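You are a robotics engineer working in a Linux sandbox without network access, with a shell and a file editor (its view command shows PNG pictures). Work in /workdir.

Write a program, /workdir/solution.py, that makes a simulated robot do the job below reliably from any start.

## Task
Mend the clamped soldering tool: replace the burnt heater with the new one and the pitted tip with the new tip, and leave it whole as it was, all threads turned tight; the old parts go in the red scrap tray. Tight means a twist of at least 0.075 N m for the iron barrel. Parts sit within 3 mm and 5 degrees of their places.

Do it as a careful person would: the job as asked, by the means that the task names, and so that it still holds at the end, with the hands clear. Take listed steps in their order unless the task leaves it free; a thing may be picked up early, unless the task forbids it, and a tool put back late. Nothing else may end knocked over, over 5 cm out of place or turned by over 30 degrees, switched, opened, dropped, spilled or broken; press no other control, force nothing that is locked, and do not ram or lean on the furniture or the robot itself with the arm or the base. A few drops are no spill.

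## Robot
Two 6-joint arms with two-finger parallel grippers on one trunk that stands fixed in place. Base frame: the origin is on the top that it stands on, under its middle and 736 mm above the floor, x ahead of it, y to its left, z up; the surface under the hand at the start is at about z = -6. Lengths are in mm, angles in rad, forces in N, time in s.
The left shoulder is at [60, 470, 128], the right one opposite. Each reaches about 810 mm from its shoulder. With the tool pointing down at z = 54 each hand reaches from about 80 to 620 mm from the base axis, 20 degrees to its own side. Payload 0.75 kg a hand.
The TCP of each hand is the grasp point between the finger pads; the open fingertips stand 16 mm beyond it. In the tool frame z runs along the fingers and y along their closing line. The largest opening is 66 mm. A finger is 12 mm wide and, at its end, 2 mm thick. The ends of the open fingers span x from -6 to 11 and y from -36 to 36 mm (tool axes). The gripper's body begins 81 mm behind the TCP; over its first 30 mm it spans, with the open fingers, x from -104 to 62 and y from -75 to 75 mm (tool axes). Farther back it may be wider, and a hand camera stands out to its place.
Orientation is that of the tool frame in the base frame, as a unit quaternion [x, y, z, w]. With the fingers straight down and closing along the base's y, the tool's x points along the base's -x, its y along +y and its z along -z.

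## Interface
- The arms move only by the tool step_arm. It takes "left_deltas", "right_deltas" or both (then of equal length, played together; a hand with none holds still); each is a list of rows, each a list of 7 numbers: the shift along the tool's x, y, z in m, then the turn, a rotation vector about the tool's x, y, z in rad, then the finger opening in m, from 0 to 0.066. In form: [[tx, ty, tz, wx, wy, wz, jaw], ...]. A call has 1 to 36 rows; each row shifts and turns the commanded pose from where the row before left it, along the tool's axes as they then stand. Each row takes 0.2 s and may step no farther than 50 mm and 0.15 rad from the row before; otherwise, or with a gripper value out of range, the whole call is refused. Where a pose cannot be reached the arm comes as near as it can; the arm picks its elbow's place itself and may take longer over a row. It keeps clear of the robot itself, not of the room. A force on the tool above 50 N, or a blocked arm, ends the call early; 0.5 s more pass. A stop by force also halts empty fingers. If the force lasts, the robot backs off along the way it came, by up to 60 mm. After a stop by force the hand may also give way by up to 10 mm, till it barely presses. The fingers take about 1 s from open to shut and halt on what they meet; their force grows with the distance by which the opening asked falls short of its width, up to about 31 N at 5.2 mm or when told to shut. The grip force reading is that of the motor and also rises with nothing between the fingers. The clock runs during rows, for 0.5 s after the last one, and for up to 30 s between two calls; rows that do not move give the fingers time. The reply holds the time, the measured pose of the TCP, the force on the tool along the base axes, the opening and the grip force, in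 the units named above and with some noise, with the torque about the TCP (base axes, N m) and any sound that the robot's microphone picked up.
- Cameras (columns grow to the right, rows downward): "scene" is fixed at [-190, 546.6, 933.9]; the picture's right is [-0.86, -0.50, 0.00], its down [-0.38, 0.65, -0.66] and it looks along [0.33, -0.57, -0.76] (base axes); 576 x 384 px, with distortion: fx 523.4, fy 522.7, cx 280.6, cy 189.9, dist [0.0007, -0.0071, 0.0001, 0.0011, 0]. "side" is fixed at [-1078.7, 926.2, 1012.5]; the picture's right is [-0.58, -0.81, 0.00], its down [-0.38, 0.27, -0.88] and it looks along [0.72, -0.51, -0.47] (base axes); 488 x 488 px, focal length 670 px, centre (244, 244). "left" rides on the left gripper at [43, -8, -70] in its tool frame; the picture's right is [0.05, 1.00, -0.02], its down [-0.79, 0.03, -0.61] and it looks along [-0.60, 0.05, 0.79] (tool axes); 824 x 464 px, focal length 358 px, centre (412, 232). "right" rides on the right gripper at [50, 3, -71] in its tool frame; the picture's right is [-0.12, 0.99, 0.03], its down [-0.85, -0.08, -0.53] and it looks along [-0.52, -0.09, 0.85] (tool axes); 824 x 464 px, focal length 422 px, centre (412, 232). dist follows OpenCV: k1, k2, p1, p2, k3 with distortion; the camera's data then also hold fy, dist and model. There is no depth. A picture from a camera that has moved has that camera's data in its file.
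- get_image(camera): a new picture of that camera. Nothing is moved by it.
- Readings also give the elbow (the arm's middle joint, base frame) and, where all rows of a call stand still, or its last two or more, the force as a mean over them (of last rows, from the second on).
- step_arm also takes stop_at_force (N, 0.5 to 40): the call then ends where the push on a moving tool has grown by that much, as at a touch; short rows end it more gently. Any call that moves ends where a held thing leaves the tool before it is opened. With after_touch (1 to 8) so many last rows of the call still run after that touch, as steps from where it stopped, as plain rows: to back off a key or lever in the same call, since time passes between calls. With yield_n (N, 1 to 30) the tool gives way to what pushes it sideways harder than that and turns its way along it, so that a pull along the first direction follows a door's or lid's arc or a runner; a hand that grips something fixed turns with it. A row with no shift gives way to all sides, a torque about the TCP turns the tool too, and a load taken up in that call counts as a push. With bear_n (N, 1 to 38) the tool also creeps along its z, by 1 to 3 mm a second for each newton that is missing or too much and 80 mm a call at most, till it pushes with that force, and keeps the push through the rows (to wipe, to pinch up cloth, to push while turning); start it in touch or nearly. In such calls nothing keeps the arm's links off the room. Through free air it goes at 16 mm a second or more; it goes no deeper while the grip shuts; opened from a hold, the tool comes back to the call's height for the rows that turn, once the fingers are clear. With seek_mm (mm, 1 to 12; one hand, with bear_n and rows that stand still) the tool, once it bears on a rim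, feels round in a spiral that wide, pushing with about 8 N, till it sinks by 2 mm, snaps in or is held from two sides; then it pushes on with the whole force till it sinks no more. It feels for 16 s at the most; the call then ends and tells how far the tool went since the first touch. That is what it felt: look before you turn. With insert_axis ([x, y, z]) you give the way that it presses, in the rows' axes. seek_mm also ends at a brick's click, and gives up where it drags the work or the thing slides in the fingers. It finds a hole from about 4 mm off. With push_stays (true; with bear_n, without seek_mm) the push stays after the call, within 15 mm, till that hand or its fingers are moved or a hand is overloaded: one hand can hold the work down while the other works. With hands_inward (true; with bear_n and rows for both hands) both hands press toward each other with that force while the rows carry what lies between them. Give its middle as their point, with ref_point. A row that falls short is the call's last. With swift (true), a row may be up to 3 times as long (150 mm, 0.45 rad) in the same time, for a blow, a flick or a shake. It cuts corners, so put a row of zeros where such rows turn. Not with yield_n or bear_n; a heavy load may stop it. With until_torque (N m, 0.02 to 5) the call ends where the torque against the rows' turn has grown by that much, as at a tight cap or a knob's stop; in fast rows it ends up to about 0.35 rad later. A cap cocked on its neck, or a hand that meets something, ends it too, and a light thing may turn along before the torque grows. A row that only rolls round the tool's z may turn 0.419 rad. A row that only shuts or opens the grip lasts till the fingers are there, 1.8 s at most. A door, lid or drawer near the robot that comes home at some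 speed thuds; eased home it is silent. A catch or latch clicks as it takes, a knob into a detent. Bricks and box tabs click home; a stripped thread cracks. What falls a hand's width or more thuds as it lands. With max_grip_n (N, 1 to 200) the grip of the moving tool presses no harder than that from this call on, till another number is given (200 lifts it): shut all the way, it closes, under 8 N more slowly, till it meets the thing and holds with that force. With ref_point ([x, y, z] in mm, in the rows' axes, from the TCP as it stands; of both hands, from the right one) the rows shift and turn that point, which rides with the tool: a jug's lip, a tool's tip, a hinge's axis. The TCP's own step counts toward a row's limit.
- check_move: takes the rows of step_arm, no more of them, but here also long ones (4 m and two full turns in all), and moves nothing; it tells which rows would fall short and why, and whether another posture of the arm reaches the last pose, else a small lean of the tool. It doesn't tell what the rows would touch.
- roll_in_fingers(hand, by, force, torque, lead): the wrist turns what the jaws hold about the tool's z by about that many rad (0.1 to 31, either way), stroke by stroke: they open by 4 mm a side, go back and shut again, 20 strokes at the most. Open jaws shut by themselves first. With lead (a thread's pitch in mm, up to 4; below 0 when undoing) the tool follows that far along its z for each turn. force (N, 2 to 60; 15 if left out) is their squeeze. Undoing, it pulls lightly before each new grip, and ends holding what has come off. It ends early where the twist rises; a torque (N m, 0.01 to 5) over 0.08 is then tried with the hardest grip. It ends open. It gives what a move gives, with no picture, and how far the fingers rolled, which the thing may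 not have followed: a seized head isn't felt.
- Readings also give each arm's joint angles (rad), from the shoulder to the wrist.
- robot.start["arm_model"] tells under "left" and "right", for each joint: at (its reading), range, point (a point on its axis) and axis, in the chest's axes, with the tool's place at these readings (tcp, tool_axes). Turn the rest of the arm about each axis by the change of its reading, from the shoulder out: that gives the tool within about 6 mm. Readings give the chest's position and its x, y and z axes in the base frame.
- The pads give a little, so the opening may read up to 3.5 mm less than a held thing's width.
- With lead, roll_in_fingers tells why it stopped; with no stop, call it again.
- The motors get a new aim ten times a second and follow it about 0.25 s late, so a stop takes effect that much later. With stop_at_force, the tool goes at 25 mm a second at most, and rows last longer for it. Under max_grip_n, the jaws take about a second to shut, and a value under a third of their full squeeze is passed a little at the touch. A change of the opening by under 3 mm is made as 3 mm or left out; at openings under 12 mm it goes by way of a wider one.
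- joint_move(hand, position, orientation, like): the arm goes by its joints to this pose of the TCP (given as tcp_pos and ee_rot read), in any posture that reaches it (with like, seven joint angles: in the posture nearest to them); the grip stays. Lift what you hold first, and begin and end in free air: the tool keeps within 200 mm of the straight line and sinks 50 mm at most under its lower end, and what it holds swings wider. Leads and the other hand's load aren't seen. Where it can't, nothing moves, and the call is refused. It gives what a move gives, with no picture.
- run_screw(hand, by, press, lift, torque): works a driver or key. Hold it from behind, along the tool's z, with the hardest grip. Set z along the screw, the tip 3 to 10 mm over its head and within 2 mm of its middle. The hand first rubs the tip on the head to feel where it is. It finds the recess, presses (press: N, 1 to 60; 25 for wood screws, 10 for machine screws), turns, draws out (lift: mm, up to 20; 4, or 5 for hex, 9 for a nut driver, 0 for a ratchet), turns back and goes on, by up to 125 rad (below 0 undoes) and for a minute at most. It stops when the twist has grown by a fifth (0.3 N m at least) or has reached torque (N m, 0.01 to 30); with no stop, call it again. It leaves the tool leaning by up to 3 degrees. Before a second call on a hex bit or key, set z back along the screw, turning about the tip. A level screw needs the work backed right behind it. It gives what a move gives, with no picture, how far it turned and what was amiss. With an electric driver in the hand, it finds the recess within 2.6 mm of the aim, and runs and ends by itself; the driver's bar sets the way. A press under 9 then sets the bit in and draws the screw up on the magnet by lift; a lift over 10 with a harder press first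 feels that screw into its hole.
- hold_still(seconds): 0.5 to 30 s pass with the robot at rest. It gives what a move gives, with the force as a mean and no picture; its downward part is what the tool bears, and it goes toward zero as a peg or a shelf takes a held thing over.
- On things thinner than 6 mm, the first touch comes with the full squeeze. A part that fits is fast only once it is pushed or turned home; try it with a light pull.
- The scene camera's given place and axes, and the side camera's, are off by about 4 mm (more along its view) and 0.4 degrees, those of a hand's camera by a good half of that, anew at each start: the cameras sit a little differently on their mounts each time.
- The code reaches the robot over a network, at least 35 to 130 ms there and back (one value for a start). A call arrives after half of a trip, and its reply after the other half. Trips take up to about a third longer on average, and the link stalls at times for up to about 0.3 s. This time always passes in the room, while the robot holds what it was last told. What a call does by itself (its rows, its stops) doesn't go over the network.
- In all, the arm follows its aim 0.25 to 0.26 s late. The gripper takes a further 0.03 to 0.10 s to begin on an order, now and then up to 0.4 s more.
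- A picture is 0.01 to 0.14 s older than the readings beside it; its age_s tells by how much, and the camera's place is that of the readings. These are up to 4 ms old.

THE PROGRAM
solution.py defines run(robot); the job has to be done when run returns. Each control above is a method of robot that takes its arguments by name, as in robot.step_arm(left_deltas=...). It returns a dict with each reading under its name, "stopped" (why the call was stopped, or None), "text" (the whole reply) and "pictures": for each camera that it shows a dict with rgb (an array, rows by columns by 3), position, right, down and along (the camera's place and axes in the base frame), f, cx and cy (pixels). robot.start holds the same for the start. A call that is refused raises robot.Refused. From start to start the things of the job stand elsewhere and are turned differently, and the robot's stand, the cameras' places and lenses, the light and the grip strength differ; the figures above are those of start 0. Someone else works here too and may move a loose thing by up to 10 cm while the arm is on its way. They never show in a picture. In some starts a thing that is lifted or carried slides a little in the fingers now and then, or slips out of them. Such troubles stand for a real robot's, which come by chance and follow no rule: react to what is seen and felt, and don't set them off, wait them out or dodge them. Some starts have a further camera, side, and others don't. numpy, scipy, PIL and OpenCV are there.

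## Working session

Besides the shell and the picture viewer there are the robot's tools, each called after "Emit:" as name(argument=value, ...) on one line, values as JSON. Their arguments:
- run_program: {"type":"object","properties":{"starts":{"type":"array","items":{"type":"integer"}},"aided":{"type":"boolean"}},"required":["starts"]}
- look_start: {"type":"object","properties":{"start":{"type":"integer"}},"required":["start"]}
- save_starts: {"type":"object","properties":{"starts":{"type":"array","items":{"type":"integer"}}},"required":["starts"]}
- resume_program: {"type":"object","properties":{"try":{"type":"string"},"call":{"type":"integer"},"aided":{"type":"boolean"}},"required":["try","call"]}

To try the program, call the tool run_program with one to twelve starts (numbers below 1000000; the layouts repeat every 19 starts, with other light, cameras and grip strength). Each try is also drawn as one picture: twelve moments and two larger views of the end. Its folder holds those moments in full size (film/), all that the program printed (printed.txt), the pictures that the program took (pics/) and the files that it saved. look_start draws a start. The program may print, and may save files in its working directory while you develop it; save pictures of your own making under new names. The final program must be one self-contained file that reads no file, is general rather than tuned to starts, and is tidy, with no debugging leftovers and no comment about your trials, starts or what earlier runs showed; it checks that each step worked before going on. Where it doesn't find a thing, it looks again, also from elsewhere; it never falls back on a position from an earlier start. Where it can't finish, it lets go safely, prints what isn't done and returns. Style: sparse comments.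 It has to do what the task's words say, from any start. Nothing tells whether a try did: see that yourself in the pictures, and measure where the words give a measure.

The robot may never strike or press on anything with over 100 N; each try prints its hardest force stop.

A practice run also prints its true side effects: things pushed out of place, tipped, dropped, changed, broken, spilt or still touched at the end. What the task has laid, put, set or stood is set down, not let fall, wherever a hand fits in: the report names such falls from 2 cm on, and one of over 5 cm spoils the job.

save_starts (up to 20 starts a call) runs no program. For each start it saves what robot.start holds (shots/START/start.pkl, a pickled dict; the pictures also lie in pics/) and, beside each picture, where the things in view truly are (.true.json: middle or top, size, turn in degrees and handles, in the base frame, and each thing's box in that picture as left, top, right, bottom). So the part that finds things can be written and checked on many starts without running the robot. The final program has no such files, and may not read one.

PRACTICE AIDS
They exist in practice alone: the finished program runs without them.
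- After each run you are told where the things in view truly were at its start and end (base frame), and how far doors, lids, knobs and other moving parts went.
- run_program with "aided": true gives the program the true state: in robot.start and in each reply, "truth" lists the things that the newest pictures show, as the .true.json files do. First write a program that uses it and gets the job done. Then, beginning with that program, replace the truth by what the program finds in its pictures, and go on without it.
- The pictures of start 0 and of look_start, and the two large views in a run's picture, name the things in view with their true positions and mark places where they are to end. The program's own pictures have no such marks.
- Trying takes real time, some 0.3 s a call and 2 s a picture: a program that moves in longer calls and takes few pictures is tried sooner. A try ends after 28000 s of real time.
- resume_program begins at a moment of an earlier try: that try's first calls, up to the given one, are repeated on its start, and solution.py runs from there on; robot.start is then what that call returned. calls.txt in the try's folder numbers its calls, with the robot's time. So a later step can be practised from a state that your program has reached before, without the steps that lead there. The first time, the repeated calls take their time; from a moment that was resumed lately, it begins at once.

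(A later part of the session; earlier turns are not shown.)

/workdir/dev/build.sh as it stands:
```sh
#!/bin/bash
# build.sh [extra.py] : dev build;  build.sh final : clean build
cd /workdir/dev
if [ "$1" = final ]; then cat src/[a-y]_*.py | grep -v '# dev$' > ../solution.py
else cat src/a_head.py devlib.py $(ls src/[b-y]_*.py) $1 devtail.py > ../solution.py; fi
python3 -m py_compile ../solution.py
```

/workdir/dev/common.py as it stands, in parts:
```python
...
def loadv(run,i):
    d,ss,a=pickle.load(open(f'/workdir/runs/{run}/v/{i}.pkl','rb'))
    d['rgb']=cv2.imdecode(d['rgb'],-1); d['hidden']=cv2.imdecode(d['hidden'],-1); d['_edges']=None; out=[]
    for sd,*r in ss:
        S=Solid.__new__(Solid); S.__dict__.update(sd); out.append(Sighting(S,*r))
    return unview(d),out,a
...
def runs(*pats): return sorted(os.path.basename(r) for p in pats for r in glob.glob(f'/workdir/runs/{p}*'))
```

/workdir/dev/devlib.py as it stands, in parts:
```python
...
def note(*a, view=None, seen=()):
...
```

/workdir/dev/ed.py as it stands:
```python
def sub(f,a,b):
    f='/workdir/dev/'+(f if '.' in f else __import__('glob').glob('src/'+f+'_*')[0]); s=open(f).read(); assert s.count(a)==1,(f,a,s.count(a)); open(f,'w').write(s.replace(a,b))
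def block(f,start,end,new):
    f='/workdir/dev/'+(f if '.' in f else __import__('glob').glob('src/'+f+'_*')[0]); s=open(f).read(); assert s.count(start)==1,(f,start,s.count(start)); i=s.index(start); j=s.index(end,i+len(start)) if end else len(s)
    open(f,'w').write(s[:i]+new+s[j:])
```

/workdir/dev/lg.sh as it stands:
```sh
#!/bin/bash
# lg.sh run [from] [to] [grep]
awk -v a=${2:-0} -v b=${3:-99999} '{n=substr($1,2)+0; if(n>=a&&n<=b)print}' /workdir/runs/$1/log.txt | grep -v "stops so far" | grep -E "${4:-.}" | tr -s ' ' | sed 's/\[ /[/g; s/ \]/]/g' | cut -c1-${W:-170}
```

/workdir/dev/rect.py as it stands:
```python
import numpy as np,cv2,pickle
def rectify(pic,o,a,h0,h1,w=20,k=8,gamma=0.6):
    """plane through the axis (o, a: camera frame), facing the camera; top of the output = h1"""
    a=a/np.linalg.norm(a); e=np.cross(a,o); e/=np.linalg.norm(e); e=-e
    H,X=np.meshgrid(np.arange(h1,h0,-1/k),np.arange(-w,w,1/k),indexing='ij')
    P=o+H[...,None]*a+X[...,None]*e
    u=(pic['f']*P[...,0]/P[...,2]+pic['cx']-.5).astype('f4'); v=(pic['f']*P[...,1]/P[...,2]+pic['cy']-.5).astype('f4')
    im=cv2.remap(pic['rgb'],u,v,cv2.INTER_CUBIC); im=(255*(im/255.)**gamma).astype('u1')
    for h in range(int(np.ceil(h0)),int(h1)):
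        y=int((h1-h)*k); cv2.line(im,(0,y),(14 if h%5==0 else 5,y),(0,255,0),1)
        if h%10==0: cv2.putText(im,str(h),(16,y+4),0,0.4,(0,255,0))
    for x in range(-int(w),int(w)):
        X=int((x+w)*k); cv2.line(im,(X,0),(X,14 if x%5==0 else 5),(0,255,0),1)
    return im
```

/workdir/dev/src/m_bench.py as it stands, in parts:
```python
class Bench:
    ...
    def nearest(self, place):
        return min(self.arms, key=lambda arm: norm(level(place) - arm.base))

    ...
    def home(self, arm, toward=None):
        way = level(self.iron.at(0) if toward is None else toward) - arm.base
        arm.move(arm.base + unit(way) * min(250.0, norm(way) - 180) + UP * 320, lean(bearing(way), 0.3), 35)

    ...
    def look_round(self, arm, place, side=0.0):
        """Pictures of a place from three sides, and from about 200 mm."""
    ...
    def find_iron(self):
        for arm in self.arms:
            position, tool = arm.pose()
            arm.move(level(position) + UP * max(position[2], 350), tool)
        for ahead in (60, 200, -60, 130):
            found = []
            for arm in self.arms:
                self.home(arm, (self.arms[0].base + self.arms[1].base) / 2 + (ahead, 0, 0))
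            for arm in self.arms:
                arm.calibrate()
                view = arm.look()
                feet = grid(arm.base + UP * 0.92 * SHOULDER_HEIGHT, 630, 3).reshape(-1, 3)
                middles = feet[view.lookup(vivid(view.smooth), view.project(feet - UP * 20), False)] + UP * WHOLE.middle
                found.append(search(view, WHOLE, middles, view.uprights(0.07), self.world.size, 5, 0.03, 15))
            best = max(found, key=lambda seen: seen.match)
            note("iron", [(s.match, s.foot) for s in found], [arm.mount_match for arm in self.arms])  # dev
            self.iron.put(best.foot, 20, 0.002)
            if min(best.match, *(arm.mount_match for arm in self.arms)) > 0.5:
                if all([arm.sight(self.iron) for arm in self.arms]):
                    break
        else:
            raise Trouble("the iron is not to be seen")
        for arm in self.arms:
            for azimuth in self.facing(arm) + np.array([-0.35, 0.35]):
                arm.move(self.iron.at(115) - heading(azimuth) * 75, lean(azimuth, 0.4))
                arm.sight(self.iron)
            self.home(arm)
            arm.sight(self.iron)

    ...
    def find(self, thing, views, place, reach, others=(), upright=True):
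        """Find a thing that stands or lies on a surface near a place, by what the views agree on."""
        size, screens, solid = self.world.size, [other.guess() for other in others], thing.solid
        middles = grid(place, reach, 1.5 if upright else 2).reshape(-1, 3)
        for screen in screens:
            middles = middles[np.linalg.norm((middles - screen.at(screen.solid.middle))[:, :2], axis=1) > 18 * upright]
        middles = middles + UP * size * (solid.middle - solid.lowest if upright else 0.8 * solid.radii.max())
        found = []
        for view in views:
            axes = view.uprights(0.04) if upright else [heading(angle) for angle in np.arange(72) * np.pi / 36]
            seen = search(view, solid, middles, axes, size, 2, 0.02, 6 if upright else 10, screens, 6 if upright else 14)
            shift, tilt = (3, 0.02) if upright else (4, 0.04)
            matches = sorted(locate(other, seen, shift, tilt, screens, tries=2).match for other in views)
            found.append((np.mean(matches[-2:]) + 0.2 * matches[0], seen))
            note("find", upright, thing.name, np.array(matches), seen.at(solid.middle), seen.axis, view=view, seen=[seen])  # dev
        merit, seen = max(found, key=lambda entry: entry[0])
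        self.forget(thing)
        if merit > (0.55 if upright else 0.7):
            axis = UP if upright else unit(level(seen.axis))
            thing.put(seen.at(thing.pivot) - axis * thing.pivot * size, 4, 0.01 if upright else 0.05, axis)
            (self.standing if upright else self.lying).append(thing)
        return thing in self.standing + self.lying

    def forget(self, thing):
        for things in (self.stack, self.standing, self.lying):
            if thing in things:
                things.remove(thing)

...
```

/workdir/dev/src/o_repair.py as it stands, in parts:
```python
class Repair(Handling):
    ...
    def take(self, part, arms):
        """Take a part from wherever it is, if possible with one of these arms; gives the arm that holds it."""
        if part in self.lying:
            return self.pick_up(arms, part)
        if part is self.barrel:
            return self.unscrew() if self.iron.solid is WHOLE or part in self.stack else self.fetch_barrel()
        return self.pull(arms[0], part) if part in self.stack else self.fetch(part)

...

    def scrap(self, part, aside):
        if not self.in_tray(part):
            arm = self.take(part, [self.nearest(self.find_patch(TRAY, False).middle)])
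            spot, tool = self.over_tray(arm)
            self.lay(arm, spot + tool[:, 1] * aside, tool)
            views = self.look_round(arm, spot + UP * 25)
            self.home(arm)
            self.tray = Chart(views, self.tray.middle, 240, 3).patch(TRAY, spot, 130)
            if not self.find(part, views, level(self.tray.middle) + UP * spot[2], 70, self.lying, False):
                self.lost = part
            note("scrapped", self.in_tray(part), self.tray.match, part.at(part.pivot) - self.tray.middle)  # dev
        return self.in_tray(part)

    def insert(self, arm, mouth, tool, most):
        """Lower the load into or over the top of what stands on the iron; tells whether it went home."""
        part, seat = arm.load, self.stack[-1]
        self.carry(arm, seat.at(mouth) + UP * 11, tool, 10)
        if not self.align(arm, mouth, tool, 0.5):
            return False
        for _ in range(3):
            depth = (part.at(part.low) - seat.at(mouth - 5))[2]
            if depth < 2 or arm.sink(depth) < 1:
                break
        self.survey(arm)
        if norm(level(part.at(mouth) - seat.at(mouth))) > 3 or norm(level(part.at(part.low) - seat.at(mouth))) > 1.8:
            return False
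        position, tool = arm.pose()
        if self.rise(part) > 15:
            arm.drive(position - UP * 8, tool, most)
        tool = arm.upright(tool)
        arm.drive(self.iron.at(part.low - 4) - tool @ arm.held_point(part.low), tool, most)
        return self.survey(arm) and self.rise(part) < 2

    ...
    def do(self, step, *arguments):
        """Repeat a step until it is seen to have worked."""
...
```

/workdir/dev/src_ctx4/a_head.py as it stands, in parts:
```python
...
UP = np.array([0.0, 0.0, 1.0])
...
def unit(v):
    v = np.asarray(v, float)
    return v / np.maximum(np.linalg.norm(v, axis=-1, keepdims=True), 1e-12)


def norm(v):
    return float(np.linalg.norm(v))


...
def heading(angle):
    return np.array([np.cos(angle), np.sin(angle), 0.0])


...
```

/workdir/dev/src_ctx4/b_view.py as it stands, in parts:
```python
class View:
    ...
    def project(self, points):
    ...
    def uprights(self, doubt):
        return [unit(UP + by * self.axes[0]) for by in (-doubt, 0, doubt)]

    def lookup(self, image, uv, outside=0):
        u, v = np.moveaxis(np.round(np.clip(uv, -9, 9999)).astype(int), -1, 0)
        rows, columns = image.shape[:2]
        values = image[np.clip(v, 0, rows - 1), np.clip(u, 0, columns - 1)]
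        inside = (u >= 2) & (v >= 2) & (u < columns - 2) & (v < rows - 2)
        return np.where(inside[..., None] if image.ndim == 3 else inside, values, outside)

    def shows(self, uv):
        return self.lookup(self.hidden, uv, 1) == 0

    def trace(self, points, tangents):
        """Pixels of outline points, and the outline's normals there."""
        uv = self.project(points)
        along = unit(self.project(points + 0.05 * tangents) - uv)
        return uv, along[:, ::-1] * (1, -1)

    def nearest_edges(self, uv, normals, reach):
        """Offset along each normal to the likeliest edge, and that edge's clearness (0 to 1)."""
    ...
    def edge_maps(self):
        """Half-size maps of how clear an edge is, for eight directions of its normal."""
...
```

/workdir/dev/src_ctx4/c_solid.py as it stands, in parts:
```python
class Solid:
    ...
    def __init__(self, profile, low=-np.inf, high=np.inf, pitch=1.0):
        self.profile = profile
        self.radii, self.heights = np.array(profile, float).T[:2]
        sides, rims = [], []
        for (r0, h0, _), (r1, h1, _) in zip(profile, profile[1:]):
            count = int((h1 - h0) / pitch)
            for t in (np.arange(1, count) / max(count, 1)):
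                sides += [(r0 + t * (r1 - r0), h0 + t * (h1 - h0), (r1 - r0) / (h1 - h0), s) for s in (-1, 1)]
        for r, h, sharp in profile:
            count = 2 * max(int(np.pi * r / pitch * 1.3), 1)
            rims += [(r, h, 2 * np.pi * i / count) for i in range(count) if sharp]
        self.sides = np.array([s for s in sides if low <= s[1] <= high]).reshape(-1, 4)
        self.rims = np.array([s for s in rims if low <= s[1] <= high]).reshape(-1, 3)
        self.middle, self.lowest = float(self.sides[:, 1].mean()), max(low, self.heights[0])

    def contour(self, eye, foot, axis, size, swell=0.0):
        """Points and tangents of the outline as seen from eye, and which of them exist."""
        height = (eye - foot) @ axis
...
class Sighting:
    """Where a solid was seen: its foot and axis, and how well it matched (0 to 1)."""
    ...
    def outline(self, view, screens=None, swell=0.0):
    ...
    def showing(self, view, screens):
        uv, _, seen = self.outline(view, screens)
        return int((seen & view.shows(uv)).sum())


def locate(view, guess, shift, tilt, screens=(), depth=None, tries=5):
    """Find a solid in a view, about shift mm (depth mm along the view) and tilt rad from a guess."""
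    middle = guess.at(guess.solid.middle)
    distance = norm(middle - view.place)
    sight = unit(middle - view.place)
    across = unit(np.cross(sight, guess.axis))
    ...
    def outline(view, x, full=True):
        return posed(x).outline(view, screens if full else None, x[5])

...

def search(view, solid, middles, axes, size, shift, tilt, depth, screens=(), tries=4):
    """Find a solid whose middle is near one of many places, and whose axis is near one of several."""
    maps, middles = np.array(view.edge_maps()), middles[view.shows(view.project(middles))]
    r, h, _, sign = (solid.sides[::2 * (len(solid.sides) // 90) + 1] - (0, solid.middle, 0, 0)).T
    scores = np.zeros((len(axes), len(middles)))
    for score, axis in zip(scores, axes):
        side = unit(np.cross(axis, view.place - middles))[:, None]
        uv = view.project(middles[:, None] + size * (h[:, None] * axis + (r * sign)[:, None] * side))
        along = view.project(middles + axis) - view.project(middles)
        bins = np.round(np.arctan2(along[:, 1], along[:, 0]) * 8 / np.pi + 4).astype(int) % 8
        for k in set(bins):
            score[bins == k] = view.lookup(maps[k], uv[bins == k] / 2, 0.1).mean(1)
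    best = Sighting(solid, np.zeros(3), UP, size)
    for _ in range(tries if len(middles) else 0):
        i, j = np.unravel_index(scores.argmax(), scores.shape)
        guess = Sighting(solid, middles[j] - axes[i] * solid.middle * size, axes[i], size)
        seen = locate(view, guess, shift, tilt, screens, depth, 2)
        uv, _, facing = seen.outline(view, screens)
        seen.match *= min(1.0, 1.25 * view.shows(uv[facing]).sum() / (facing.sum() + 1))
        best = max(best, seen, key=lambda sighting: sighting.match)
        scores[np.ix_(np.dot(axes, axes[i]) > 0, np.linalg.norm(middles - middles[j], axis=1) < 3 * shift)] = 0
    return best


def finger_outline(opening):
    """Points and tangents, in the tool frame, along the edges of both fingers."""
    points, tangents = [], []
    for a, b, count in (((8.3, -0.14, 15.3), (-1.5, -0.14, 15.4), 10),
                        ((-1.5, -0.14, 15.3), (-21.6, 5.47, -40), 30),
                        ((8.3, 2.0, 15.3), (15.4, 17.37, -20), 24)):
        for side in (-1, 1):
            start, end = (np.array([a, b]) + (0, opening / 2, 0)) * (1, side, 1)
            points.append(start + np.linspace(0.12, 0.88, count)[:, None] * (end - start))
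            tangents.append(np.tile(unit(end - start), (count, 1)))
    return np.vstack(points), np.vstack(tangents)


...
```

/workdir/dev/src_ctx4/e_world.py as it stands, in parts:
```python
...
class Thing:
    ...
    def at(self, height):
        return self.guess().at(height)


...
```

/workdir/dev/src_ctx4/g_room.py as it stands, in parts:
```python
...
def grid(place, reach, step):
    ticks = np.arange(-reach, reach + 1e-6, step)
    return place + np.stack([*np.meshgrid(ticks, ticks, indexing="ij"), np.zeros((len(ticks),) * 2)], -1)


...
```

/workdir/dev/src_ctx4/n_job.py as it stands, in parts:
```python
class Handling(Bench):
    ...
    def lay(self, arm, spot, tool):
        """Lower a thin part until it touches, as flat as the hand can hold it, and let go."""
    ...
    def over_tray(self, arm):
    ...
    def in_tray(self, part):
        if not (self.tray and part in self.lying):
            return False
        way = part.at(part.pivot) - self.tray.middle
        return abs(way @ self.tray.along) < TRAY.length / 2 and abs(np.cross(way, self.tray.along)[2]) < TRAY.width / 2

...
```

```bash
cd /workdir/dev; cat > /tmp/e.py <<'EOF'
import sys; sys.path.insert(0,'/workdir/dev')
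from ed import *
sub('c','''        self.middle, self.lowest = float(self.sides[:, 1].mean()), max(low, self.heights[0])
''','''        self.middle, self.lowest = float(self.sides[:, 1].mean()), max(low, self.heights[0])
        self.beyond = np.array([(np.median(self.sides[:, 0]), end + way * by, 0, side) for by in range(4, 18, 3)
                                for end, way in zip(self.heights[[0, -1]], (-1, 1)) for side in (-1, 1)])
''')
sub('c','''        return int((seen & view.shows(uv)).sum())
''','''        return int((seen & view.shows(uv)).sum())

    def runs_on(self, view):
        """How clearly the sides go on beyond the ends (0 to 1), as those of a cord or a rim do."""
        r, h, _, sign = self.solid.beyond.T[..., None]
        points = self.at(h) + r * sign * self.size * unit(np.cross(self.axis, view.place - self.foot))
        return float(view.nearest_edges(*view.trace(points, self.axis), 1.5)[1].mean())
''')
block('c','def search(','def finger_outline','''def search(view, solid, middles, axes, size, shift, tilt, depth, screens=(), tries=4, ends=0.0):
    """Find a solid whose middle is near one of many places, and whose axis is near one of several.

    Edges that run on beyond its ends count against a find, with the weight ends.
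    """
    maps, middles = np.array(view.edge_maps()), middles[view.shows(view.project(middles))]
    sides = solid.sides[::2 * (len(solid.sides) // 90) + 1]
    r, h, _, sign = (np.vstack([sides, solid.beyond]) - (0, solid.middle, 0, 0)).T
    weights = np.r_[np.full(len(sides), 1 / len(sides)), np.full(len(solid.beyond), -ends / len(solid.beyond))]
    scores = np.zeros((len(axes), len(middles)))
    for score, axis in zip(scores, axes):
        side = unit(np.cross(axis, view.place - middles))[:, None]
        uv = view.project(middles[:, None] + size * (h[:, None] * axis + (r * sign)[:, None] * side))
        along = view.project(middles + axis) - view.project(middles)
        bins = np.round(np.arctan2(along[:, 1], along[:, 0]) * 8 / np.pi + 4).astype(int) % 8
        for k in set(bins):
            score[bins == k] = view.lookup(maps[k], uv[bins == k] / 2, 0.1) @ weights
    best = Sighting(solid, np.zeros(3), UP, size)
    for _ in range(tries if len(middles) else 0):
        i, j = np.unravel_index(scores.argmax(), scores.shape)
        guess = Sighting(solid, middles[j] - axes[i] * solid.middle * size, axes[i], size)
        seen = locate(view, guess, shift, tilt, screens, depth, 2)
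        uv, _, facing = seen.outline(view, screens)
        seen.match *= min(1.0, 1.25 * view.shows(uv[facing]).sum() / (facing.sum() + 1))
        seen.match -= ends * seen.runs_on(view)
        best = max(best, seen, key=lambda sighting: sighting.match)
        scores[np.ix_(np.dot(axes, axes[i]) > 0, np.linalg.norm(middles - middles[j], axis=1) < 3 * shift)] = -1
    return best


''')
EOF
python3 /tmp/e.py; cat > t18.py <<'EOF'
from common import *
import re
for run in runs(*sys.argv[2:]):
  for l in open(f'/workdir/runs/{run}/log.txt'):
    if ' find False' not in l: continue
    a=re.search(r'\[v(\d+)\]',l).group(1)
    v,ss,t=loadv(run,a)
    S=ss[0].solid; size=ss[0].size
    ray=v.axes.T@[.06,.08,1]; c=v.place+ray*(2-v.place[2])/ray[2]
    mids=grid(c,130,2).reshape(-1,3)
    t0=time.time()
    seen=search(v,S,mids,[heading(x) for x in np.arange(72)*np.pi/36],size,2,.02,10,(),14,float(sys.argv[1]))
    print(run,a,l.split()[4:6],'%.2f on %.2f'%(seen.match,seen.runs_on(v)),seen.at(S.middle).round(),seen.axis[:2],'%.0fs'%(time.time()-t0))
EOF
python3 t18.py 0.7 026 | head -24
```

```text
Traceback (most recent call last):
  File "/workdir/dev/t18.py", line 12, in <module>
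    seen=search(v,S,mids,[heading(x) for x in np.arange(72)*np.pi/36],size,2,.02,10,(),14,float(sys.argv[1]))
  File "<string>", line 325, in search
AttributeError: 'Solid' object has no attribute 'beyond'
```

```bash
cd /workdir/dev; sed -i 's/S=ss\[0\].solid;/S=Solid(ss[0].solid.profile);/' t18.py; python3 t18.py 0.7 026 | head -24
```

```text
026_start65 96 ['pitted', 'tip'] 0.84 on 0.04 [ 119. -190.    3.] [0.28 0.96] 6s
026_start65 97 ['pitted', 'tip'] 0.81 on 0.05 [ 121. -188.    1.] [0.28 0.96] 7s
026_start65 98 ['pitted', 'tip'] 0.87 on 0.02 [ 121. -188.    0.] [0.28 0.96] 6s
026_start65 107 ['burnt', 'heater'] 0.67 on 0.03 [ 156. -183.   -2.] [0.24 0.97] 4s
026_start65 108 ['burnt', 'heater'] 0.60 on 0.02 [ 153. -184.   -1.] [0.28 0.96] 4s
026_start65 109 ['burnt', 'heater'] 0.70 on 0.01 [ 154. -183.   -1.] [0.26 0.97] 4s
026_start65 110 ['burnt', 'heater'] 0.66 on 0.00 [ 155. -184.   -0.] [0.24 0.97] 4s
026_start65 111 ['burnt', 'heater'] 0.62 on 0.02 [ 153. -182.   -3.] [0.28 0.96] 4s
026_start65 112 ['burnt', 'heater'] 0.69 on 0.02 [ 154. -182.   -3.] [0.26 0.97] 4s
026_start65 116 ['burnt', 'heater'] 0.43 on 0.10 [249. -72.   6.] [ 0.65 -0.76] 4s
026_start65 117 ['burnt', 'heater'] 0.28 on 0.01 [ 309. -245.    2.] [-0.34  0.94] 4s
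026_start65 118 ['burnt', 'heater'] 0.31 on 0.08 [ 296. -140.    3.] [-0.34  0.94] 4s
026_start65 119 ['burnt', 'heater'] 0.19 on 0.20 [258. -72.   0.] [-0.77  0.64] 4s
026_start65 120 ['burnt', 'heater'] 0.30 on 0.07 [ 292. -119.    3.] [ 0.42 -0.91] 4s
026_start65 121 ['burnt', 'heater'] 0.32 on 0.06 [188.  17.   1.] [-0.43  0.9 ] 4s
026_start65 122 ['burnt', 'heater'] 0.28 on 0.13 [ 295. -127.    2.] [ 0.26 -0.97] 4s
026_start65 123 ['burnt', 'heater'] 0.30 on 0.15 [ 288. -110.    2.] [ 0.36 -0.93] 4s
026_start65 124 ['burnt', 'heater'] 0.29 on 0.10 [ 295. -130.    1.] [ 0.25 -0.97] 5s
026_start65 125 ['burnt', 'heater'] 0.39 on 0.10 [199.  -2.   3.] [-0.57  0.82] 4s
026_start65 126 ['burnt', 'heater'] 0.34 on 0.10 [-47.  -3.  -0.] [-1.   -0.01] 4s
026_start65 127 ['burnt', 'heater'] 0.45 on 0.07 [-27.  31.   4.] [1.   0.01] 4s
026_start65 128 ['burnt', 'heater'] 0.33 on 0.23 [ 123. -102.    9.] [-1.   -0.06] 5s
026_start65 129 ['burnt', 'heater'] 0.36 on 0.23 [ 120. -105.    6.] [-1.   -0.06] 4s
026_start65 130 ['burnt', 'heater'] 0.31 on 0.21 [ 123. -104.    7.] [-1.   -0.06] 4s
```

```bash
cd /workdir/dev; cat > /tmp/e.py <<'EOF'
import sys; sys.path.insert(0,'/workdir/dev')
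from ed import *
block('m','''        found = []
        for view in views:
            axes = view.uprights''','''            axis = UP if upright''','''        found, (ends, doubt, tries) = [], (0.0, 3, 6) if upright else (0.7, 5, 14)
        for view in views:
            axes = view.uprights(0.04) if upright else [heading(angle) for angle in np.arange(72) * np.pi / 36]
            seen = search(view, solid, middles, axes, size, 2, 0.02, 2 * doubt, screens, tries, ends)
            again = {other: locate(other, seen, doubt, doubt / 150, screens, tries=2) for other in views}
            matches = sorted(each.match - ends * each.runs_on(other) for other, each in again.items())
            found.append((np.mean(matches[-2:]) + 0.2 * matches[0], seen))
            note("find", upright, thing.name, np.array(matches), seen.at(solid.middle), seen.axis, view=view, seen=[seen])  # dev
        merit, seen = max(found, key=lambda entry: entry[0])
        self.forget(thing)
        if merit > 0.55:
''')
block('o','    def scrap(self','    def insert(','''    def scrap(self, part, aside):
        if self.in_tray(part):
            return True
        arm = self.take(part, [self.nearest(self.tray.middle)])
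        spot, tool = self.over_tray(arm)
        self.lay(arm, spot + tool[:, 1] * aside, tool)
        for side, reach in ((0, 80), (0.3, 160)):
            views = self.look_round(arm, spot + UP * 25, side)
            if self.find(part, views, spot, reach, self.lying, False):
                break
        else:
            print(f"The {part.name} was laid in the tray, but cannot be made out in or near it.")
        self.home(arm)
        note("scrapped", self.in_tray(part), part.at(part.pivot) - self.tray.middle)  # dev
        return self.in_tray(part) or part not in self.lying

''')
EOF
python3 /tmp/e.py && ./build.sh
```

```text
(no output)
```

Emit:
run_program(starts=[65,52,60], aided=true)

```text
start 65: the program ran to its end; ended at 681 s after 535 calls; force stops 0; side effects: none; picture: runs/027_start65/film.png
truly, at the start (base frame, mm): new tip middle [251.0, 127.0, 41.0], turned 136.0 degrees; new heater middle [252.0, 191.0, 43.0], turned -110.0 degrees; iron barrel middle [184.0, 27.0, 185.0], turned -89.0 degrees; pitted tip middle [184.0, 27.0, 217.0], turned -89.0 degrees; red scrap tray top [137.0, -193.0, -1.0], turned -89.0 degrees; spares block middle [233.0, 166.0, 12.0], turned -110.0 degrees; unplugged cord middle [295.0, -169.0, 0.0]; soldering iron leaflet middle [479.0, 43.0, 119.0], turned -71.0 degrees; red scrap tray middle [137.0, -193.0, 6.0], turned -89.0 degrees; loose mains plug middle [383.0, -404.0, 3.0], turned -92.0 degrees
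truly, at the end (base frame, mm): new tip middle [184.0, 28.0, 217.0], turned 155.0 degrees; new heater middle [184.0, 27.0, 183.0], turned -109.0 degrees; iron barrel middle [184.0, 27.0, 185.0], turned -158.0 degrees; burnt heater middle [154.0, -188.0, 4.0], turned 134.0 degrees; pitted tip middle [123.0, -185.0, 3.0], turned 161.0 degrees; red scrap tray top [139.0, -194.0, -1.0], turned -89.0 degrees; red scrap tray middle [139.0, -194.0, 6.0], turned -89.0 degrees; spares block middle [235.0, 164.0, 12.0], turned -111.0 degrees; unplugged cord middle [295.0, -169.0, 0.0]; loose mains plug middle [383.0, -404.0, 3.0], turned -92.0 degrees
The iron is mended.

start 52: the program ran to its end; ended at 722 s after 564 calls; force stops 0; side effects: none; picture: runs/027_start52/film.png
truly, at the start (base frame, mm): new tip middle [64.0, 119.0, 37.0], turned 109.0 degrees; new heater middle [72.0, 163.0, 40.0], turned -124.0 degrees; iron barrel middle [99.0, -68.0, 166.0], turned -94.0 degrees; red scrap tray top [35.0, -284.0, 1.0], turned -93.0 degrees; unplugged cord middle [208.0, -268.0, 2.0]; loose mains plug middle [359.0, -465.0, 5.0], turned -69.0 degrees; red scrap tray middle [35.0, -284.0, 8.0], turned -93.0 degrees
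truly, at the end (base frame, mm): new tip middle [100.0, -68.0, 194.0], turned 72.0 degrees; new heater middle [100.0, -68.0, 164.0], turned -97.0 degrees; iron barrel middle [99.0, -68.0, 166.0], turned -118.0 degrees; burnt heater middle [46.0, -275.0, 5.0], turned 12.0 degrees; pitted tip middle [16.0, -283.0, 4.0], turned -173.0 degrees; red scrap tray top [29.0, -285.0, 1.0], turned -93.0 degrees; red scrap tray middle [29.0, -285.0, 8.0], turned -93.0 degrees; spares block middle [51.0, 147.0, 12.0], turned -124.0 degrees; unplugged cord middle [208.0, -268.0, 2.0]
The iron is mended.

start 60: the program ran to its end; ended at 669 s after 525 calls; force stops 0; side effects: none; picture: runs/027_start60/film.png
truly, at the start (base frame, mm): new tip middle [56.0, 148.0, 38.0], turned 4.0 degrees; new heater middle [80.0, 191.0, 41.0], turned -116.0 degrees; iron barrel middle [155.0, 111.0, 176.0], turned -85.0 degrees; red scrap tray top [124.0, -112.0, -1.0], turned -85.0 degrees; soldering iron leaflet middle [375.0, 273.0, 134.0], turned -98.0 degrees; loose mains plug middle [427.0, -245.0, 3.0], turned -44.0 degrees; spares block middle [60.0, 169.0, 11.0], turned -116.0 degrees
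truly, at the end (base frame, mm): new tip middle [155.0, 111.0, 205.0], turned -35.0 degrees; new heater middle [155.0, 111.0, 173.0], turned -125.0 degrees; iron barrel middle [155.0, 111.0, 176.0], turned -40.0 degrees; burnt heater middle [138.0, -105.0, 3.0], turned -6.0 degrees; pitted tip middle [104.0, -108.0, 2.0], turned 171.0 degrees; red scrap tray top [124.0, -112.0, -1.0], turned -85.0 degrees; spares block middle [62.0, 168.0, 11.0], turned -117.0 degrees; red scrap tray middle [124.0, -112.0, 5.0], turned -85.0 degrees; soldering iron leaflet middle [375.0, 273.0, 134.0], turned -98.0 degrees; unplugged cord middle [261.0, -81.0, 0.0]
The iron is mended.
```

Emit:
run_program(starts=[66,67,68,69,70,71,72,73,74,75], aided=true)

```text
start 66: the program ran to its end; ended at 704 s after 540 calls; force stops 0; side effects: none; picture: runs/028_start66/film.png
truly, at the start (base frame, mm): new tip middle [4.0, 135.0, 34.0], turned 149.0 degrees; new heater middle [13.0, 173.0, 36.0], turned -103.0 degrees; iron barrel middle [121.0, 41.0, 166.0], turned -94.0 degrees; red scrap tray top [56.0, -175.0, -3.0], turned -94.0 degrees; soldering iron leaflet middle [380.0, 206.0, 125.0], turned -101.0 degrees; unplugged cord middle [195.0, -170.0, -3.0]; red scrap tray middle [56.0, -175.0, 4.0], turned -94.0 degrees; spares block middle [-1.0, 148.0, 8.0], turned -103.0 degrees; loose mains plug middle [304.0, -393.0, 0.0], turned -63.0 degrees
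truly, at the end (base frame, mm): new tip middle [122.0, 41.0, 194.0], turned -162.0 degrees; new heater middle [122.0, 41.0, 164.0], turned -64.0 degrees; iron barrel middle [121.0, 41.0, 166.0], turned -55.0 degrees; burnt heater middle [68.0, -173.0, 1.0], turned 84.0 degrees; pitted tip middle [39.0, -164.0, 0.0], turned -22.0 degrees; red scrap tray top [52.0, -172.0, -3.0], turned -94.0 degrees; red scrap tray middle [52.0, -172.0, 4.0], turned -94.0 degrees; spares block middle [0.0, 147.0, 8.0], turned -104.0 degrees; unplugged cord middle [195.0, -170.0, -3.0]; soldering iron leaflet middle [380.0, 206.0, 125.0], turned -101.0 degrees; loose mains plug middle [304.0, -393.0, 0.0], turned -63.0 degrees
The iron is mended.

start 67: the program ran to its end; ended at 730 s after 558 calls; force stops 0; side effects: none; picture: runs/028_start67/film.png
truly, at the start (base frame, mm): new tip middle [259.0, 216.0, 32.0], turned -128.0 degrees; new heater middle [289.0, 246.0, 35.0], turned -124.0 degrees; iron barrel middle [158.0, 10.0, 163.0], turned -94.0 degrees; red scrap tray top [91.0, -205.0, -5.0], turned -94.0 degrees; loose mains plug middle [335.0, -423.0, -1.0], turned -92.0 degrees; spares block middle [267.0, 228.0, 7.0], turned -124.0 degrees; soldering iron leaflet middle [482.0, -19.0, 121.0], turned -95.0 degrees; unplugged cord middle [261.0, -185.0, -4.0]
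truly, at the end (base frame, mm): new tip middle [158.0, 10.0, 191.0], turned -122.0 degrees; new heater middle [158.0, 10.0, 161.0], turned -99.0 degrees; iron barrel middle [158.0, 10.0, 163.0], turned -92.0 degrees; burnt heater middle [103.0, -200.0, -1.0], turned -2.0 degrees; pitted tip middle [76.0, -197.0, -2.0], turned -6.0 degrees; red scrap tray top [88.0, -205.0, -5.0], turned -94.0 degrees; red scrap tray middle [88.0, -205.0, 2.0], turned -94.0 degrees; spares block middle [267.0, 228.0, 7.0], turned -124.0 degrees; unplugged cord middle [261.0, -185.0, -4.0]; loose mains plug middle [335.0, -423.0, -1.0], turned -92.0 degrees
The iron is mended.

start 68: the program ran to its end; ended at 293 s after 231 calls; force stops 0; side effects: none; picture: runs/028_start68/film.png
truly, at the start (base frame, mm): new tip middle [198.0, 117.0, 42.0], turned -97.0 degrees; new heater middle [209.0, 179.0, 44.0], turned -100.0 degrees; iron barrel middle [152.0, 0.0, 175.0], turned -95.0 degrees; red scrap tray top [85.0, -215.0, 4.0], turned -95.0 degrees; soldering iron leaflet middle [438.0, 114.0, 131.0], turned -93.0 degrees; unplugged cord middle [223.0, -212.0, 5.0]; spares block middle [197.0, 154.0, 15.0], turned -100.0 degrees; loose mains plug middle [367.0, -403.0, 8.0], turned -57.0 degrees; red scrap tray middle [85.0, -215.0, 11.0], turned -95.0 degrees
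truly, at the end (base frame, mm): new tip middle [198.0, 117.0, 42.0], turned -97.0 degrees; new heater middle [209.0, 179.0, 44.0], turned -100.0 degrees; iron barrel middle [308.0, -125.0, 11.0], turned -13.0 degrees; burnt heater middle [152.0, 0.0, 172.0], turned -95.0 degrees; pitted tip middle [152.0, 0.0, 203.0], turned -128.0 degrees; red scrap tray top [85.0, -215.0, 4.0], turned -95.0 degrees; red scrap tray middle [85.0, -215.0, 11.0], turned -95.0 degrees; unplugged cord middle [223.0, -212.0, 5.0]; spares block middle [197.0, 154.0, 15.0], turned -100.0 degrees; soldering iron leaflet middle [442.0, 114.0, 131.0], turned -92.0 degrees; loose mains plug middle [367.0, -403.0, 8.0], turned -57.0 degrees
Not done: taking off the barrel, scrapping the pitted tip, scrapping the burnt heater, fitting the new heater, fitting the new tip, screwing on the barrel (the barrel could not be picked up).

start 69: the program ran to its end; ended at 774 s after 579 calls; force stops 0; side effects: none; picture: runs/028_start69/film.png
truly, at the start (base frame, mm): new tip middle [259.0, -150.0, 36.0], turned -91.0 degrees; new heater middle [270.0, -207.0, 39.0], turned 87.0 degrees; iron barrel middle [120.0, -63.0, 165.0], turned 89.0 degrees; red scrap tray top [175.0, 156.0, -1.0], turned 89.0 degrees; spares block middle [278.0, -180.0, 11.0], turned 87.0 degrees
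truly, at the end (base frame, mm): new tip middle [120.0, -63.0, 194.0], turned -33.0 degrees; iron barrel middle [120.0, -63.0, 165.0], turned 140.0 degrees; burnt heater middle [162.0, 145.0, 4.0], turned 12.0 degrees; pitted tip middle [195.0, 161.0, 3.0], turned 23.0 degrees; red scrap tray top [171.0, 154.0, -1.0], turned 89.0 degrees; unplugged cord middle [55.0, 148.0, 1.0]; red scrap tray middle [171.0, 154.0, 6.0], turned 89.0 degrees; loose mains plug middle [-71.0, 350.0, 4.0], turned 125.0 degrees; spares block middle [279.0, -180.0, 11.0], turned 88.0 degrees; soldering iron leaflet middle [-198.0, -134.0, 121.0], turned 80.0 degrees
The iron is mended.

start 70: the program ran to its end; ended at 735 s after 562 calls; force stops 0; side effects: none; picture: runs/028_start70/film.png
truly, at the start (base frame, mm): new tip middle [167.0, 96.0, 38.0], turned -166.0 degrees; new heater middle [171.0, 160.0, 41.0], turned -107.0 degrees; iron barrel middle [93.0, -21.0, 180.0], turned -88.0 degrees; red scrap tray top [52.0, -243.0, -3.0], turned -88.0 degrees; loose mains plug middle [306.0, -447.0, 1.0], turned -49.0 degrees; unplugged cord middle [175.0, -233.0, -2.0]; soldering iron leaflet middle [378.0, 182.0, 136.0], turned -100.0 degrees; red scrap tray middle [52.0, -243.0, 4.0], turned -88.0 degrees
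truly, at the end (base frame, mm): new tip middle [93.0, -21.0, 211.0], turned 176.0 degrees; iron barrel middle [93.0, -21.0, 180.0], turned -63.0 degrees; burnt heater middle [76.0, -236.0, 2.0], turned 18.0 degrees; pitted tip middle [42.0, -239.0, 1.0], turned -177.0 degrees; red scrap tray top [57.0, -243.0, -3.0], turned -88.0 degrees; red scrap tray middle [57.0, -243.0, 4.0], turned -88.0 degrees; spares block middle [154.0, 134.0, 10.0], turned -107.0 degrees; unplugged cord middle [175.0, -233.0, -2.0]; soldering iron leaflet middle [378.0, 182.0, 136.0], turned -100.0 degrees
The iron is mended.

start 71: the program ran to its end; ended at 759 s after 570 calls; force stops 0; side effects: none; picture: runs/028_start71/film.png
truly, at the start (base frame, mm): new tip middle [64.0, 119.0, 37.0], turned 109.0 degrees; new heater middle [72.0, 163.0, 40.0], turned -124.0 degrees; iron barrel middle [99.0, -68.0, 166.0], turned -94.0 degrees; red scrap tray top [35.0, -284.0, 1.0], turned -93.0 degrees; unplugged cord middle [210.0, -267.0, 2.0]; loose mains plug middle [357.0, -469.0, 5.0], turned -74.0 degrees
truly, at the end (base frame, mm): new tip middle [100.0, -68.0, 194.0], turned 105.0 degrees; new heater middle [100.0, -68.0, 164.0], turned -90.0 degrees; iron barrel middle [99.0, -68.0, 166.0], turned -103.0 degrees; burnt heater middle [43.0, -277.0, 5.0], turned 26.0 degrees; pitted tip middle [22.0, -282.0, 4.0], turned -177.0 degrees; red scrap tray top [29.0, -284.0, 1.0], turned -93.0 degrees; red scrap tray middle [29.0, -284.0, 8.0], turned -93.0 degrees; spares block middle [51.0, 145.0, 12.0], turned -125.0 degrees; unplugged cord middle [210.0, -267.0, 2.0]
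The iron is mended.

start 72: the program ran to its end; ended at 654 s after 522 calls; force stops 0; side effects: none; picture: runs/028_start72/film.png
truly, at the start (base frame, mm): new tip middle [136.0, 103.0, 39.0], turned -79.0 degrees; new heater middle [114.0, 157.0, 41.0], turned -80.0 degrees; iron barrel middle [134.0, -7.0, 165.0], turned -85.0 degrees; red scrap tray top [103.0, -231.0, 3.0], turned -85.0 degrees; unplugged cord middle [225.0, -204.0, 4.0]; soldering iron leaflet middle [332.0, 199.0, 142.0], turned -87.0 degrees; loose mains plug middle [379.0, -370.0, 7.0], turned -46.0 degrees; red scrap tray middle [103.0, -231.0, 10.0], turned -85.0 degrees
truly, at the end (base frame, mm): new tip middle [134.0, -8.0, 193.0], turned -119.0 degrees; iron barrel middle [134.0, -7.0, 165.0], turned 132.0 degrees; burnt heater middle [110.0, -223.0, 7.0], turned 149.0 degrees; pitted tip middle [86.0, -225.0, 6.0], turned 168.0 degrees; red scrap tray top [98.0, -230.0, 3.0], turned -85.0 degrees; red scrap tray middle [98.0, -230.0, 10.0], turned -85.0 degrees; soldering iron leaflet middle [332.0, 199.0, 142.0], turned -87.0 degrees; spares block middle [111.0, 127.0, 14.0], turned -81.0 degrees; unplugged cord middle [225.0, -204.0, 4.0]; loose mains plug middle [379.0, -370.0, 7.0], turned -46.0 degrees
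The iron is mended.

start 73: the program ran to its end; ended at 651 s after 529 calls; force stops 0; side effects: none; picture: runs/028_start73/film.png
truly, at the start (base frame, mm): new tip middle [140.0, 107.0, 41.0], turned -93.0 degrees; new heater middle [145.0, 170.0, 43.0], turned -108.0 degrees; iron barrel middle [100.0, -14.0, 185.0], turned -96.0 degrees; red scrap tray top [26.0, -227.0, -1.0], turned -96.0 degrees; loose mains plug middle [336.0, -405.0, 3.0], turned -71.0 degrees; unplugged cord middle [186.0, -219.0, 1.0]; red scrap tray middle [26.0, -227.0, 6.0], turned -96.0 degrees
truly, at the end (base frame, mm): new tip middle [100.0, -14.0, 216.0], turned -63.0 degrees; new heater middle [100.0, -14.0, 183.0], turned -67.0 degrees; iron barrel middle [100.0, -14.0, 185.0], turned -125.0 degrees; burnt heater middle [35.0, -219.0, 4.0], turned 164.0 degrees; pitted tip middle [14.0, -225.0, 3.0], turned 9.0 degrees; red scrap tray top [26.0, -227.0, -1.0], turned -96.0 degrees; red scrap tray middle [26.0, -227.0, 6.0], turned -96.0 degrees; spares block middle [128.0, 144.0, 12.0], turned -108.0 degrees; unplugged cord middle [186.0, -219.0, 1.0]; soldering iron leaflet middle [353.0, 87.0, 125.0], turned -81.0 degrees; loose mains plug middle [336.0, -405.0, 3.0], turned -71.0 degrees
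The iron is mended.

start 74: the program ran to its end; ended at 718 s after 577 calls; force stops 0; side effects: none; picture: runs/028_start74/film.png
truly, at the start (base frame, mm): new tip middle [105.0, 122.0, 39.0], turned -105.0 degrees; new heater middle [75.0, 174.0, 41.0], turned -74.0 degrees; iron barrel middle [184.0, 57.0, 177.0], turned -89.0 degrees; red scrap tray top [138.0, -164.0, -1.0], turned -89.0 degrees; soldering iron leaflet middle [493.0, 51.0, 135.0], turned -87.0 degrees; unplugged cord middle [271.0, -144.0, 0.0]; red scrap tray middle [138.0, -164.0, 6.0], turned -89.0 degrees; spares block middle [75.0, 144.0, 11.0], turned -74.0 degrees; loose mains plug middle [432.0, -309.0, 3.0], turned -57.0 degrees
truly, at the end (base frame, mm): new tip middle [184.0, 56.0, 207.0], turned -121.0 degrees; new heater middle [184.0, 56.0, 175.0], turned -86.0 degrees; iron barrel middle [184.0, 57.0, 177.0], turned 21.0 degrees; burnt heater middle [158.0, -165.0, 4.0], turned -11.0 degrees; pitted tip middle [121.0, -160.0, 2.0], turned 165.0 degrees; red scrap tray top [143.0, -165.0, -1.0], turned -89.0 degrees; red scrap tray middle [143.0, -165.0, 6.0], turned -89.0 degrees; spares block middle [75.0, 145.0, 11.0], turned -75.0 degrees; unplugged cord middle [271.0, -144.0, 0.0]
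The iron is mended.

start 75: the program ran to its end; ended at 740 s after 572 calls; force stops 0; side effects: none; picture: runs/028_start75/film.png
truly, at the start (base frame, mm): new tip middle [62.0, 212.0, 35.0], turned -161.0 degrees; new heater middle [50.0, 265.0, 37.0], turned -77.0 degrees; iron barrel middle [93.0, 27.0, 167.0], turned -96.0 degrees; red scrap tray top [19.0, -186.0, -3.0], turned -96.0 degrees; loose mains plug middle [262.0, -418.0, 1.0], turned -95.0 degrees; soldering iron leaflet middle [375.0, 32.0, 128.0], turned -106.0 degrees; spares block middle [48.0, 237.0, 9.0], turned -77.0 degrees
truly, at the end (base frame, mm): new tip middle [93.0, 27.0, 195.0], turned 149.0 degrees; new heater middle [93.0, 27.0, 164.0], turned -36.0 degrees; iron barrel middle [93.0, 27.0, 167.0], turned -87.0 degrees; burnt heater middle [32.0, -172.0, 2.0], turned -155.0 degrees; pitted tip middle [5.0, -188.0, 0.0], turned -149.0 degrees; red scrap tray top [23.0, -183.0, -3.0], turned -96.0 degrees; spares block middle [49.0, 237.0, 9.0], turned -77.0 degrees; red scrap tray middle [23.0, -183.0, 5.0], turned -96.0 degrees; unplugged cord middle [181.0, -182.0, -2.0]; loose mains plug middle [262.0, -418.0, 1.0], turned -95.0 degrees; soldering iron leaflet middle [375.0, 32.0, 128.0], turned -106.0 degrees
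The iron is mended.
```

```bash
cd /workdir/dev; W=160 ./lg.sh 028_start68 140 9999 'spot|drive|sight|find|pick|seize|SLIP|>>|settle|TROUBLE|choose' | head -70
```

```text
#144 178s settle right 6 [0.14 0.15 -1.86 0.03 0.12 0.1] 
#145 178s sight right barrel 0.78 257 [0.02 -0. -0.02] [-0.37 -0.04] [0.24 0.56 0.64] 0.925 [v67]
#146 178s sight left iron 0.76 175 [0.06 -0.24 -0.14] [-0.04 0.16] [0.37 0.49 1.4] 0.925 [v68]
#146 178s sight left burnt heater 0.71 125 [-0.42 2.05 0.61] [-0.61 0.22] [0.32 0.43 1.47] 0.925 [v69]
#146 178s sight left barrel 0.83 77 [0.13 0.58 0.38] [-0.32 0.52] [1.56 2.16 2.] 0.925 [v70]
#147 178s sight right barrel 0.78 257 [0.02 0. -0.01] [-0.36 -0.08] [0.11 0.2 0.43] 0.925 [v71]
#147 178s sight right iron 0.75 146 [-1.17 -0.25 3.25] [-0.57 -0.21] [1.66 0.76 0.87] 0.925 [v72]
#147 178s sight right burnt heater 0.83 63 [-0.76 -0.44 1.91] [-0.38 -0.27] [0.55 0.48 0.77] 0.925 [v73]
#147 178s settle right 0 [-0.2 0.23 -1.81 -0.03 0.33 0.14] 
#149 181s sight right barrel 0.78 257 [-0. -0. -0.01] [-0.42 -0.4] [0.24 0.56 0.64] 0.925 [v74]
#150 181s sight left iron 0.77 175 [-0.06 0.16 -0.09] [-0.06 0.18] [0.37 0.49 1.35] 0.925 [v75]
#150 181s sight left burnt heater 0.64 176 [-0.93 4.63 1.21] [-0.5 -0.18] [0.28 0.41 1.39] 0.925 [v76]
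#150 181s sight left barrel 0.87 81 [-0.54 0.05 0.21] [-0.56 -0.14] [1.04 1.64 1.81] 0.925 [v77]
#150 181s sight left pitted tip 0.88 59 [-0.35 1.34 -0.02] [0. 0.15] [1.93 0.77 2.3] 0.925 [v78]
#151 181s sight right barrel 0.79 257 [0.04 0.01 -0.03] [-0.43 -0.41] [0.11 0.2 0.43] 0.925 [v79]
#151 181s sight right iron 0.8 151 [-1.55 -0.32 3.73] [-0.14 -0.07] [1.22 0.77 0.86] 0.925 [v80]
#151 181s sight right burnt heater 0.75 118 [-0.46 -0.04 0.89] [-0.42 0.08] [0.45 0.48 0.76] 0.925 [v81]
#151 181s sight right pitted tip 0.53 18 [-0.18 -0.08 0.34] [-0.04 0.16] [1.8 0.57 0.82] 0.925 [v82]
#151 181s sight right pitted tip 0.53 18 [-0.18 -0.08 0.34] [-0.04 0.16] [1.8 0.57 0.82] 0.925 [v83]
#154 185s sight right barrel 0.79 256 [0.07 0.01 -0.04] [-0.49 -0.41] [0.24 0.56 0.64] 0.925 [v85]
#155 185s sight left iron 0.78 175 [0.04 -0.14 -0.1] [-0.03 0.25] [0.49 0.57 1.3] 0.925 [v86]
#155 185s sight left barrel 0.86 132 [-0.95 2.16 -0.67] [-0.64 0.88] [1.35 1.81 2.02] 0.925 [v87]
#155 185s sight left burnt heater 0.73 159 [-0.43 2.22 0.63] [-0.57 0.09] [0.27 0.44 1.26] 0.925 [v88]
#155 185s sight left pitted tip 0.92 96 [-0.08 0.05 -0.12] [-0.34 0.24] [0.37 0.61 2.2] 0.926 [v89]
#156 185s sight right barrel 0.79 256 [0.05 0.01 -0.03] [-0.47 -0.36] [0.11 0.2 0.43] 0.925 [v90]
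#156 185s sight right iron 0.78 148 [-1.48 -0.75 4.53] [0.1 0.04] [1.43 0.85 0.91] 0.925 [v91]
#156 185s sight right burnt heater 0.76 91 [-0.01 -0.11 -0.44] [-0.38 0.02] [0.36 0.54 0.81] 0.926 [v92]
#156 185s sight right pitted tip 0.83 75 [-0.24 -0.26 0.2] [-0.76 -0.25] [1.7 0.52 0.8] 0.926 [v93]
#160 194s spot [291. -187.9 8.12] 89.953 
#160 194s choose right 0.0 0.0 [291. -187.9 32.39] [-0. -0. -1.] 
#162 197s sight right barrel 0.74 256 [0.01 0.04 0.] [0.54 -0.44] [0.24 0.56 0.64] 0.926 [v94]
#164 200s drive 0.0 3.385 [0.17 0.58 26.62] [-1.4 -1.9 2.2 -0.19 0.14 -0.02] 22.4 
#165 202s drive 0.0 3.426 [1.12 1.97 23.19] [1. 0.5 2.3 -0.18 0.13 -0.04] 22.4 
#166 203s drive 0.0 0.35 [1.89 2.79 22.84] [1.2 3.2 3.1 -0.17 0.18 0.01] 22.4 
#170 207s sight right barrel 0.16 327 [2.6 19.79 15.42] [-0.97 0.16] [7.02 8.39 6.41] 0.926 [v95]
#171 210s choose right 0.0 0.001 [197.04 -212.29 118.39] [0. 0. -1.] 
#173 213s choose right 0.0 0.001 [285.33 -284.51 118.39] [0. 0. -1.] 
#175 216s choose right 0.0 0.0 [230.02 -262.06 118.39] [0. 0. -1.] 
#178 220s find False barrel [0.62 0.7 0.77] [307.52 -123.06 5.87] [0.21 0.98 0.] [v96]
#178 220s find False barrel [0.62 0.71 0.77] [304.92 -122.8 5.22] [0.21 0.98 0.] [v97]
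#178 220s find False barrel [0.62 0.7 0.77] [307.08 -121.47 4.68] [0.21 0.98 0.01] [v98]
#178 220s pick right -0.45 [np.float64(9.877402513201815), np.float64(6.166061690493027), np.float64(-1.9159873606459783), np.float64(1.255744483990604), np.flo
#181 240s sight right barrel 0.81 278 [1.7 -2.68 1.12] [12.09 56.01] [10.75 10.47 10.02] 0.926 [v99]
#183 241s sight right barrel 0.8 280 [0.2 0.02 -0.07] [11.78 56.07] [1.44 1.63 3.] 0.926 [v100]
#185 243s sight right barrel 0.83 284 [-0.08 -0.1 0.57] [11.92 56.04] [1.19 1.32 1.94] 0.926 [v101]
#189 247s settle right 4 [1.2 -1.42 1.87 0.6 -0.26 -0.67] 
#190 248s drive 0.0 1.584 [-1.04 3.67 34.48] [1.5 7.8 6.3 -0.08 -0.67 0.11] 30.0 
#191 249s drive 0.0 0.21 [-0.94 3.76 34.27] [0. 8.3 7.6 0.09 -0.84 0.06] 30.0 
#193 252s seize barrel 0.0 
#197 256s sight right barrel 0.79 278 [0.18 -0.11 -0.31] [11.87 56.05] [2.44 2.8 2.81] 0.925 [v102]
#199 257s sight right barrel 0.8 280 [0.01 0.26 -0.06] [11.75 56.08] [1.17 1.47 2.2] 0.925 [v103]
#201 259s sight right barrel 0.82 286 [-0.05 0.04 0.14] [11.77 56.07] [0.95 1.26 1.75] 0.925 [v104]
#202 260s settle right 1 [0.06 0.71 0.18 0.09 -0.28 0.13] 
#203 261s drive 0.0 1.604 [-0.51 0.16 36.2] [-4. -3.1 4.8 -0.09 -0.24 0.03] 30.5 
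#204 262s drive 0.0 0.913 [0.29 0.75 35.29] [-1.8 0.3 6. -0.02 -0.27 -0.05] 30.5 
#206 264s seize barrel 0.0 
#210 269s sight right barrel 0.8 280 [-0.31 -0.43 -0.58] [11.78 56.07] [2.54 2.57 2.32] 0.925 [v105]
#212 271s sight right barrel 0.81 280 [0.08 0.32 -0.14] [11.73 56.08] [1.29 1.45 2.09] 0.925 [v106]
#214 272s sight right barrel 0.82 286 [0.29 0.01 0.29] [11.78 56.07] [1.2 1.26 1.75] 0.925 [v107]
#215 273s settle right 1 [0.23 -0.25 -0.59 0.18 -0.12 0.49] 
#216 274s drive 0.0 3.607 [-0.69 0.45 34.96] [6.1 10.6 0.2 -0.14 -0.02 -0.01] 30.0 
#217 275s drive 0.0 1.017 [-0.59 1.13 33.95] [-0.5 4.2 7.3 -0.02 -0.58 0.17] 30.0 
#219 278s seize barrel 0.0 
#223 285s TROUBLE the barrel could not be picked up 
```

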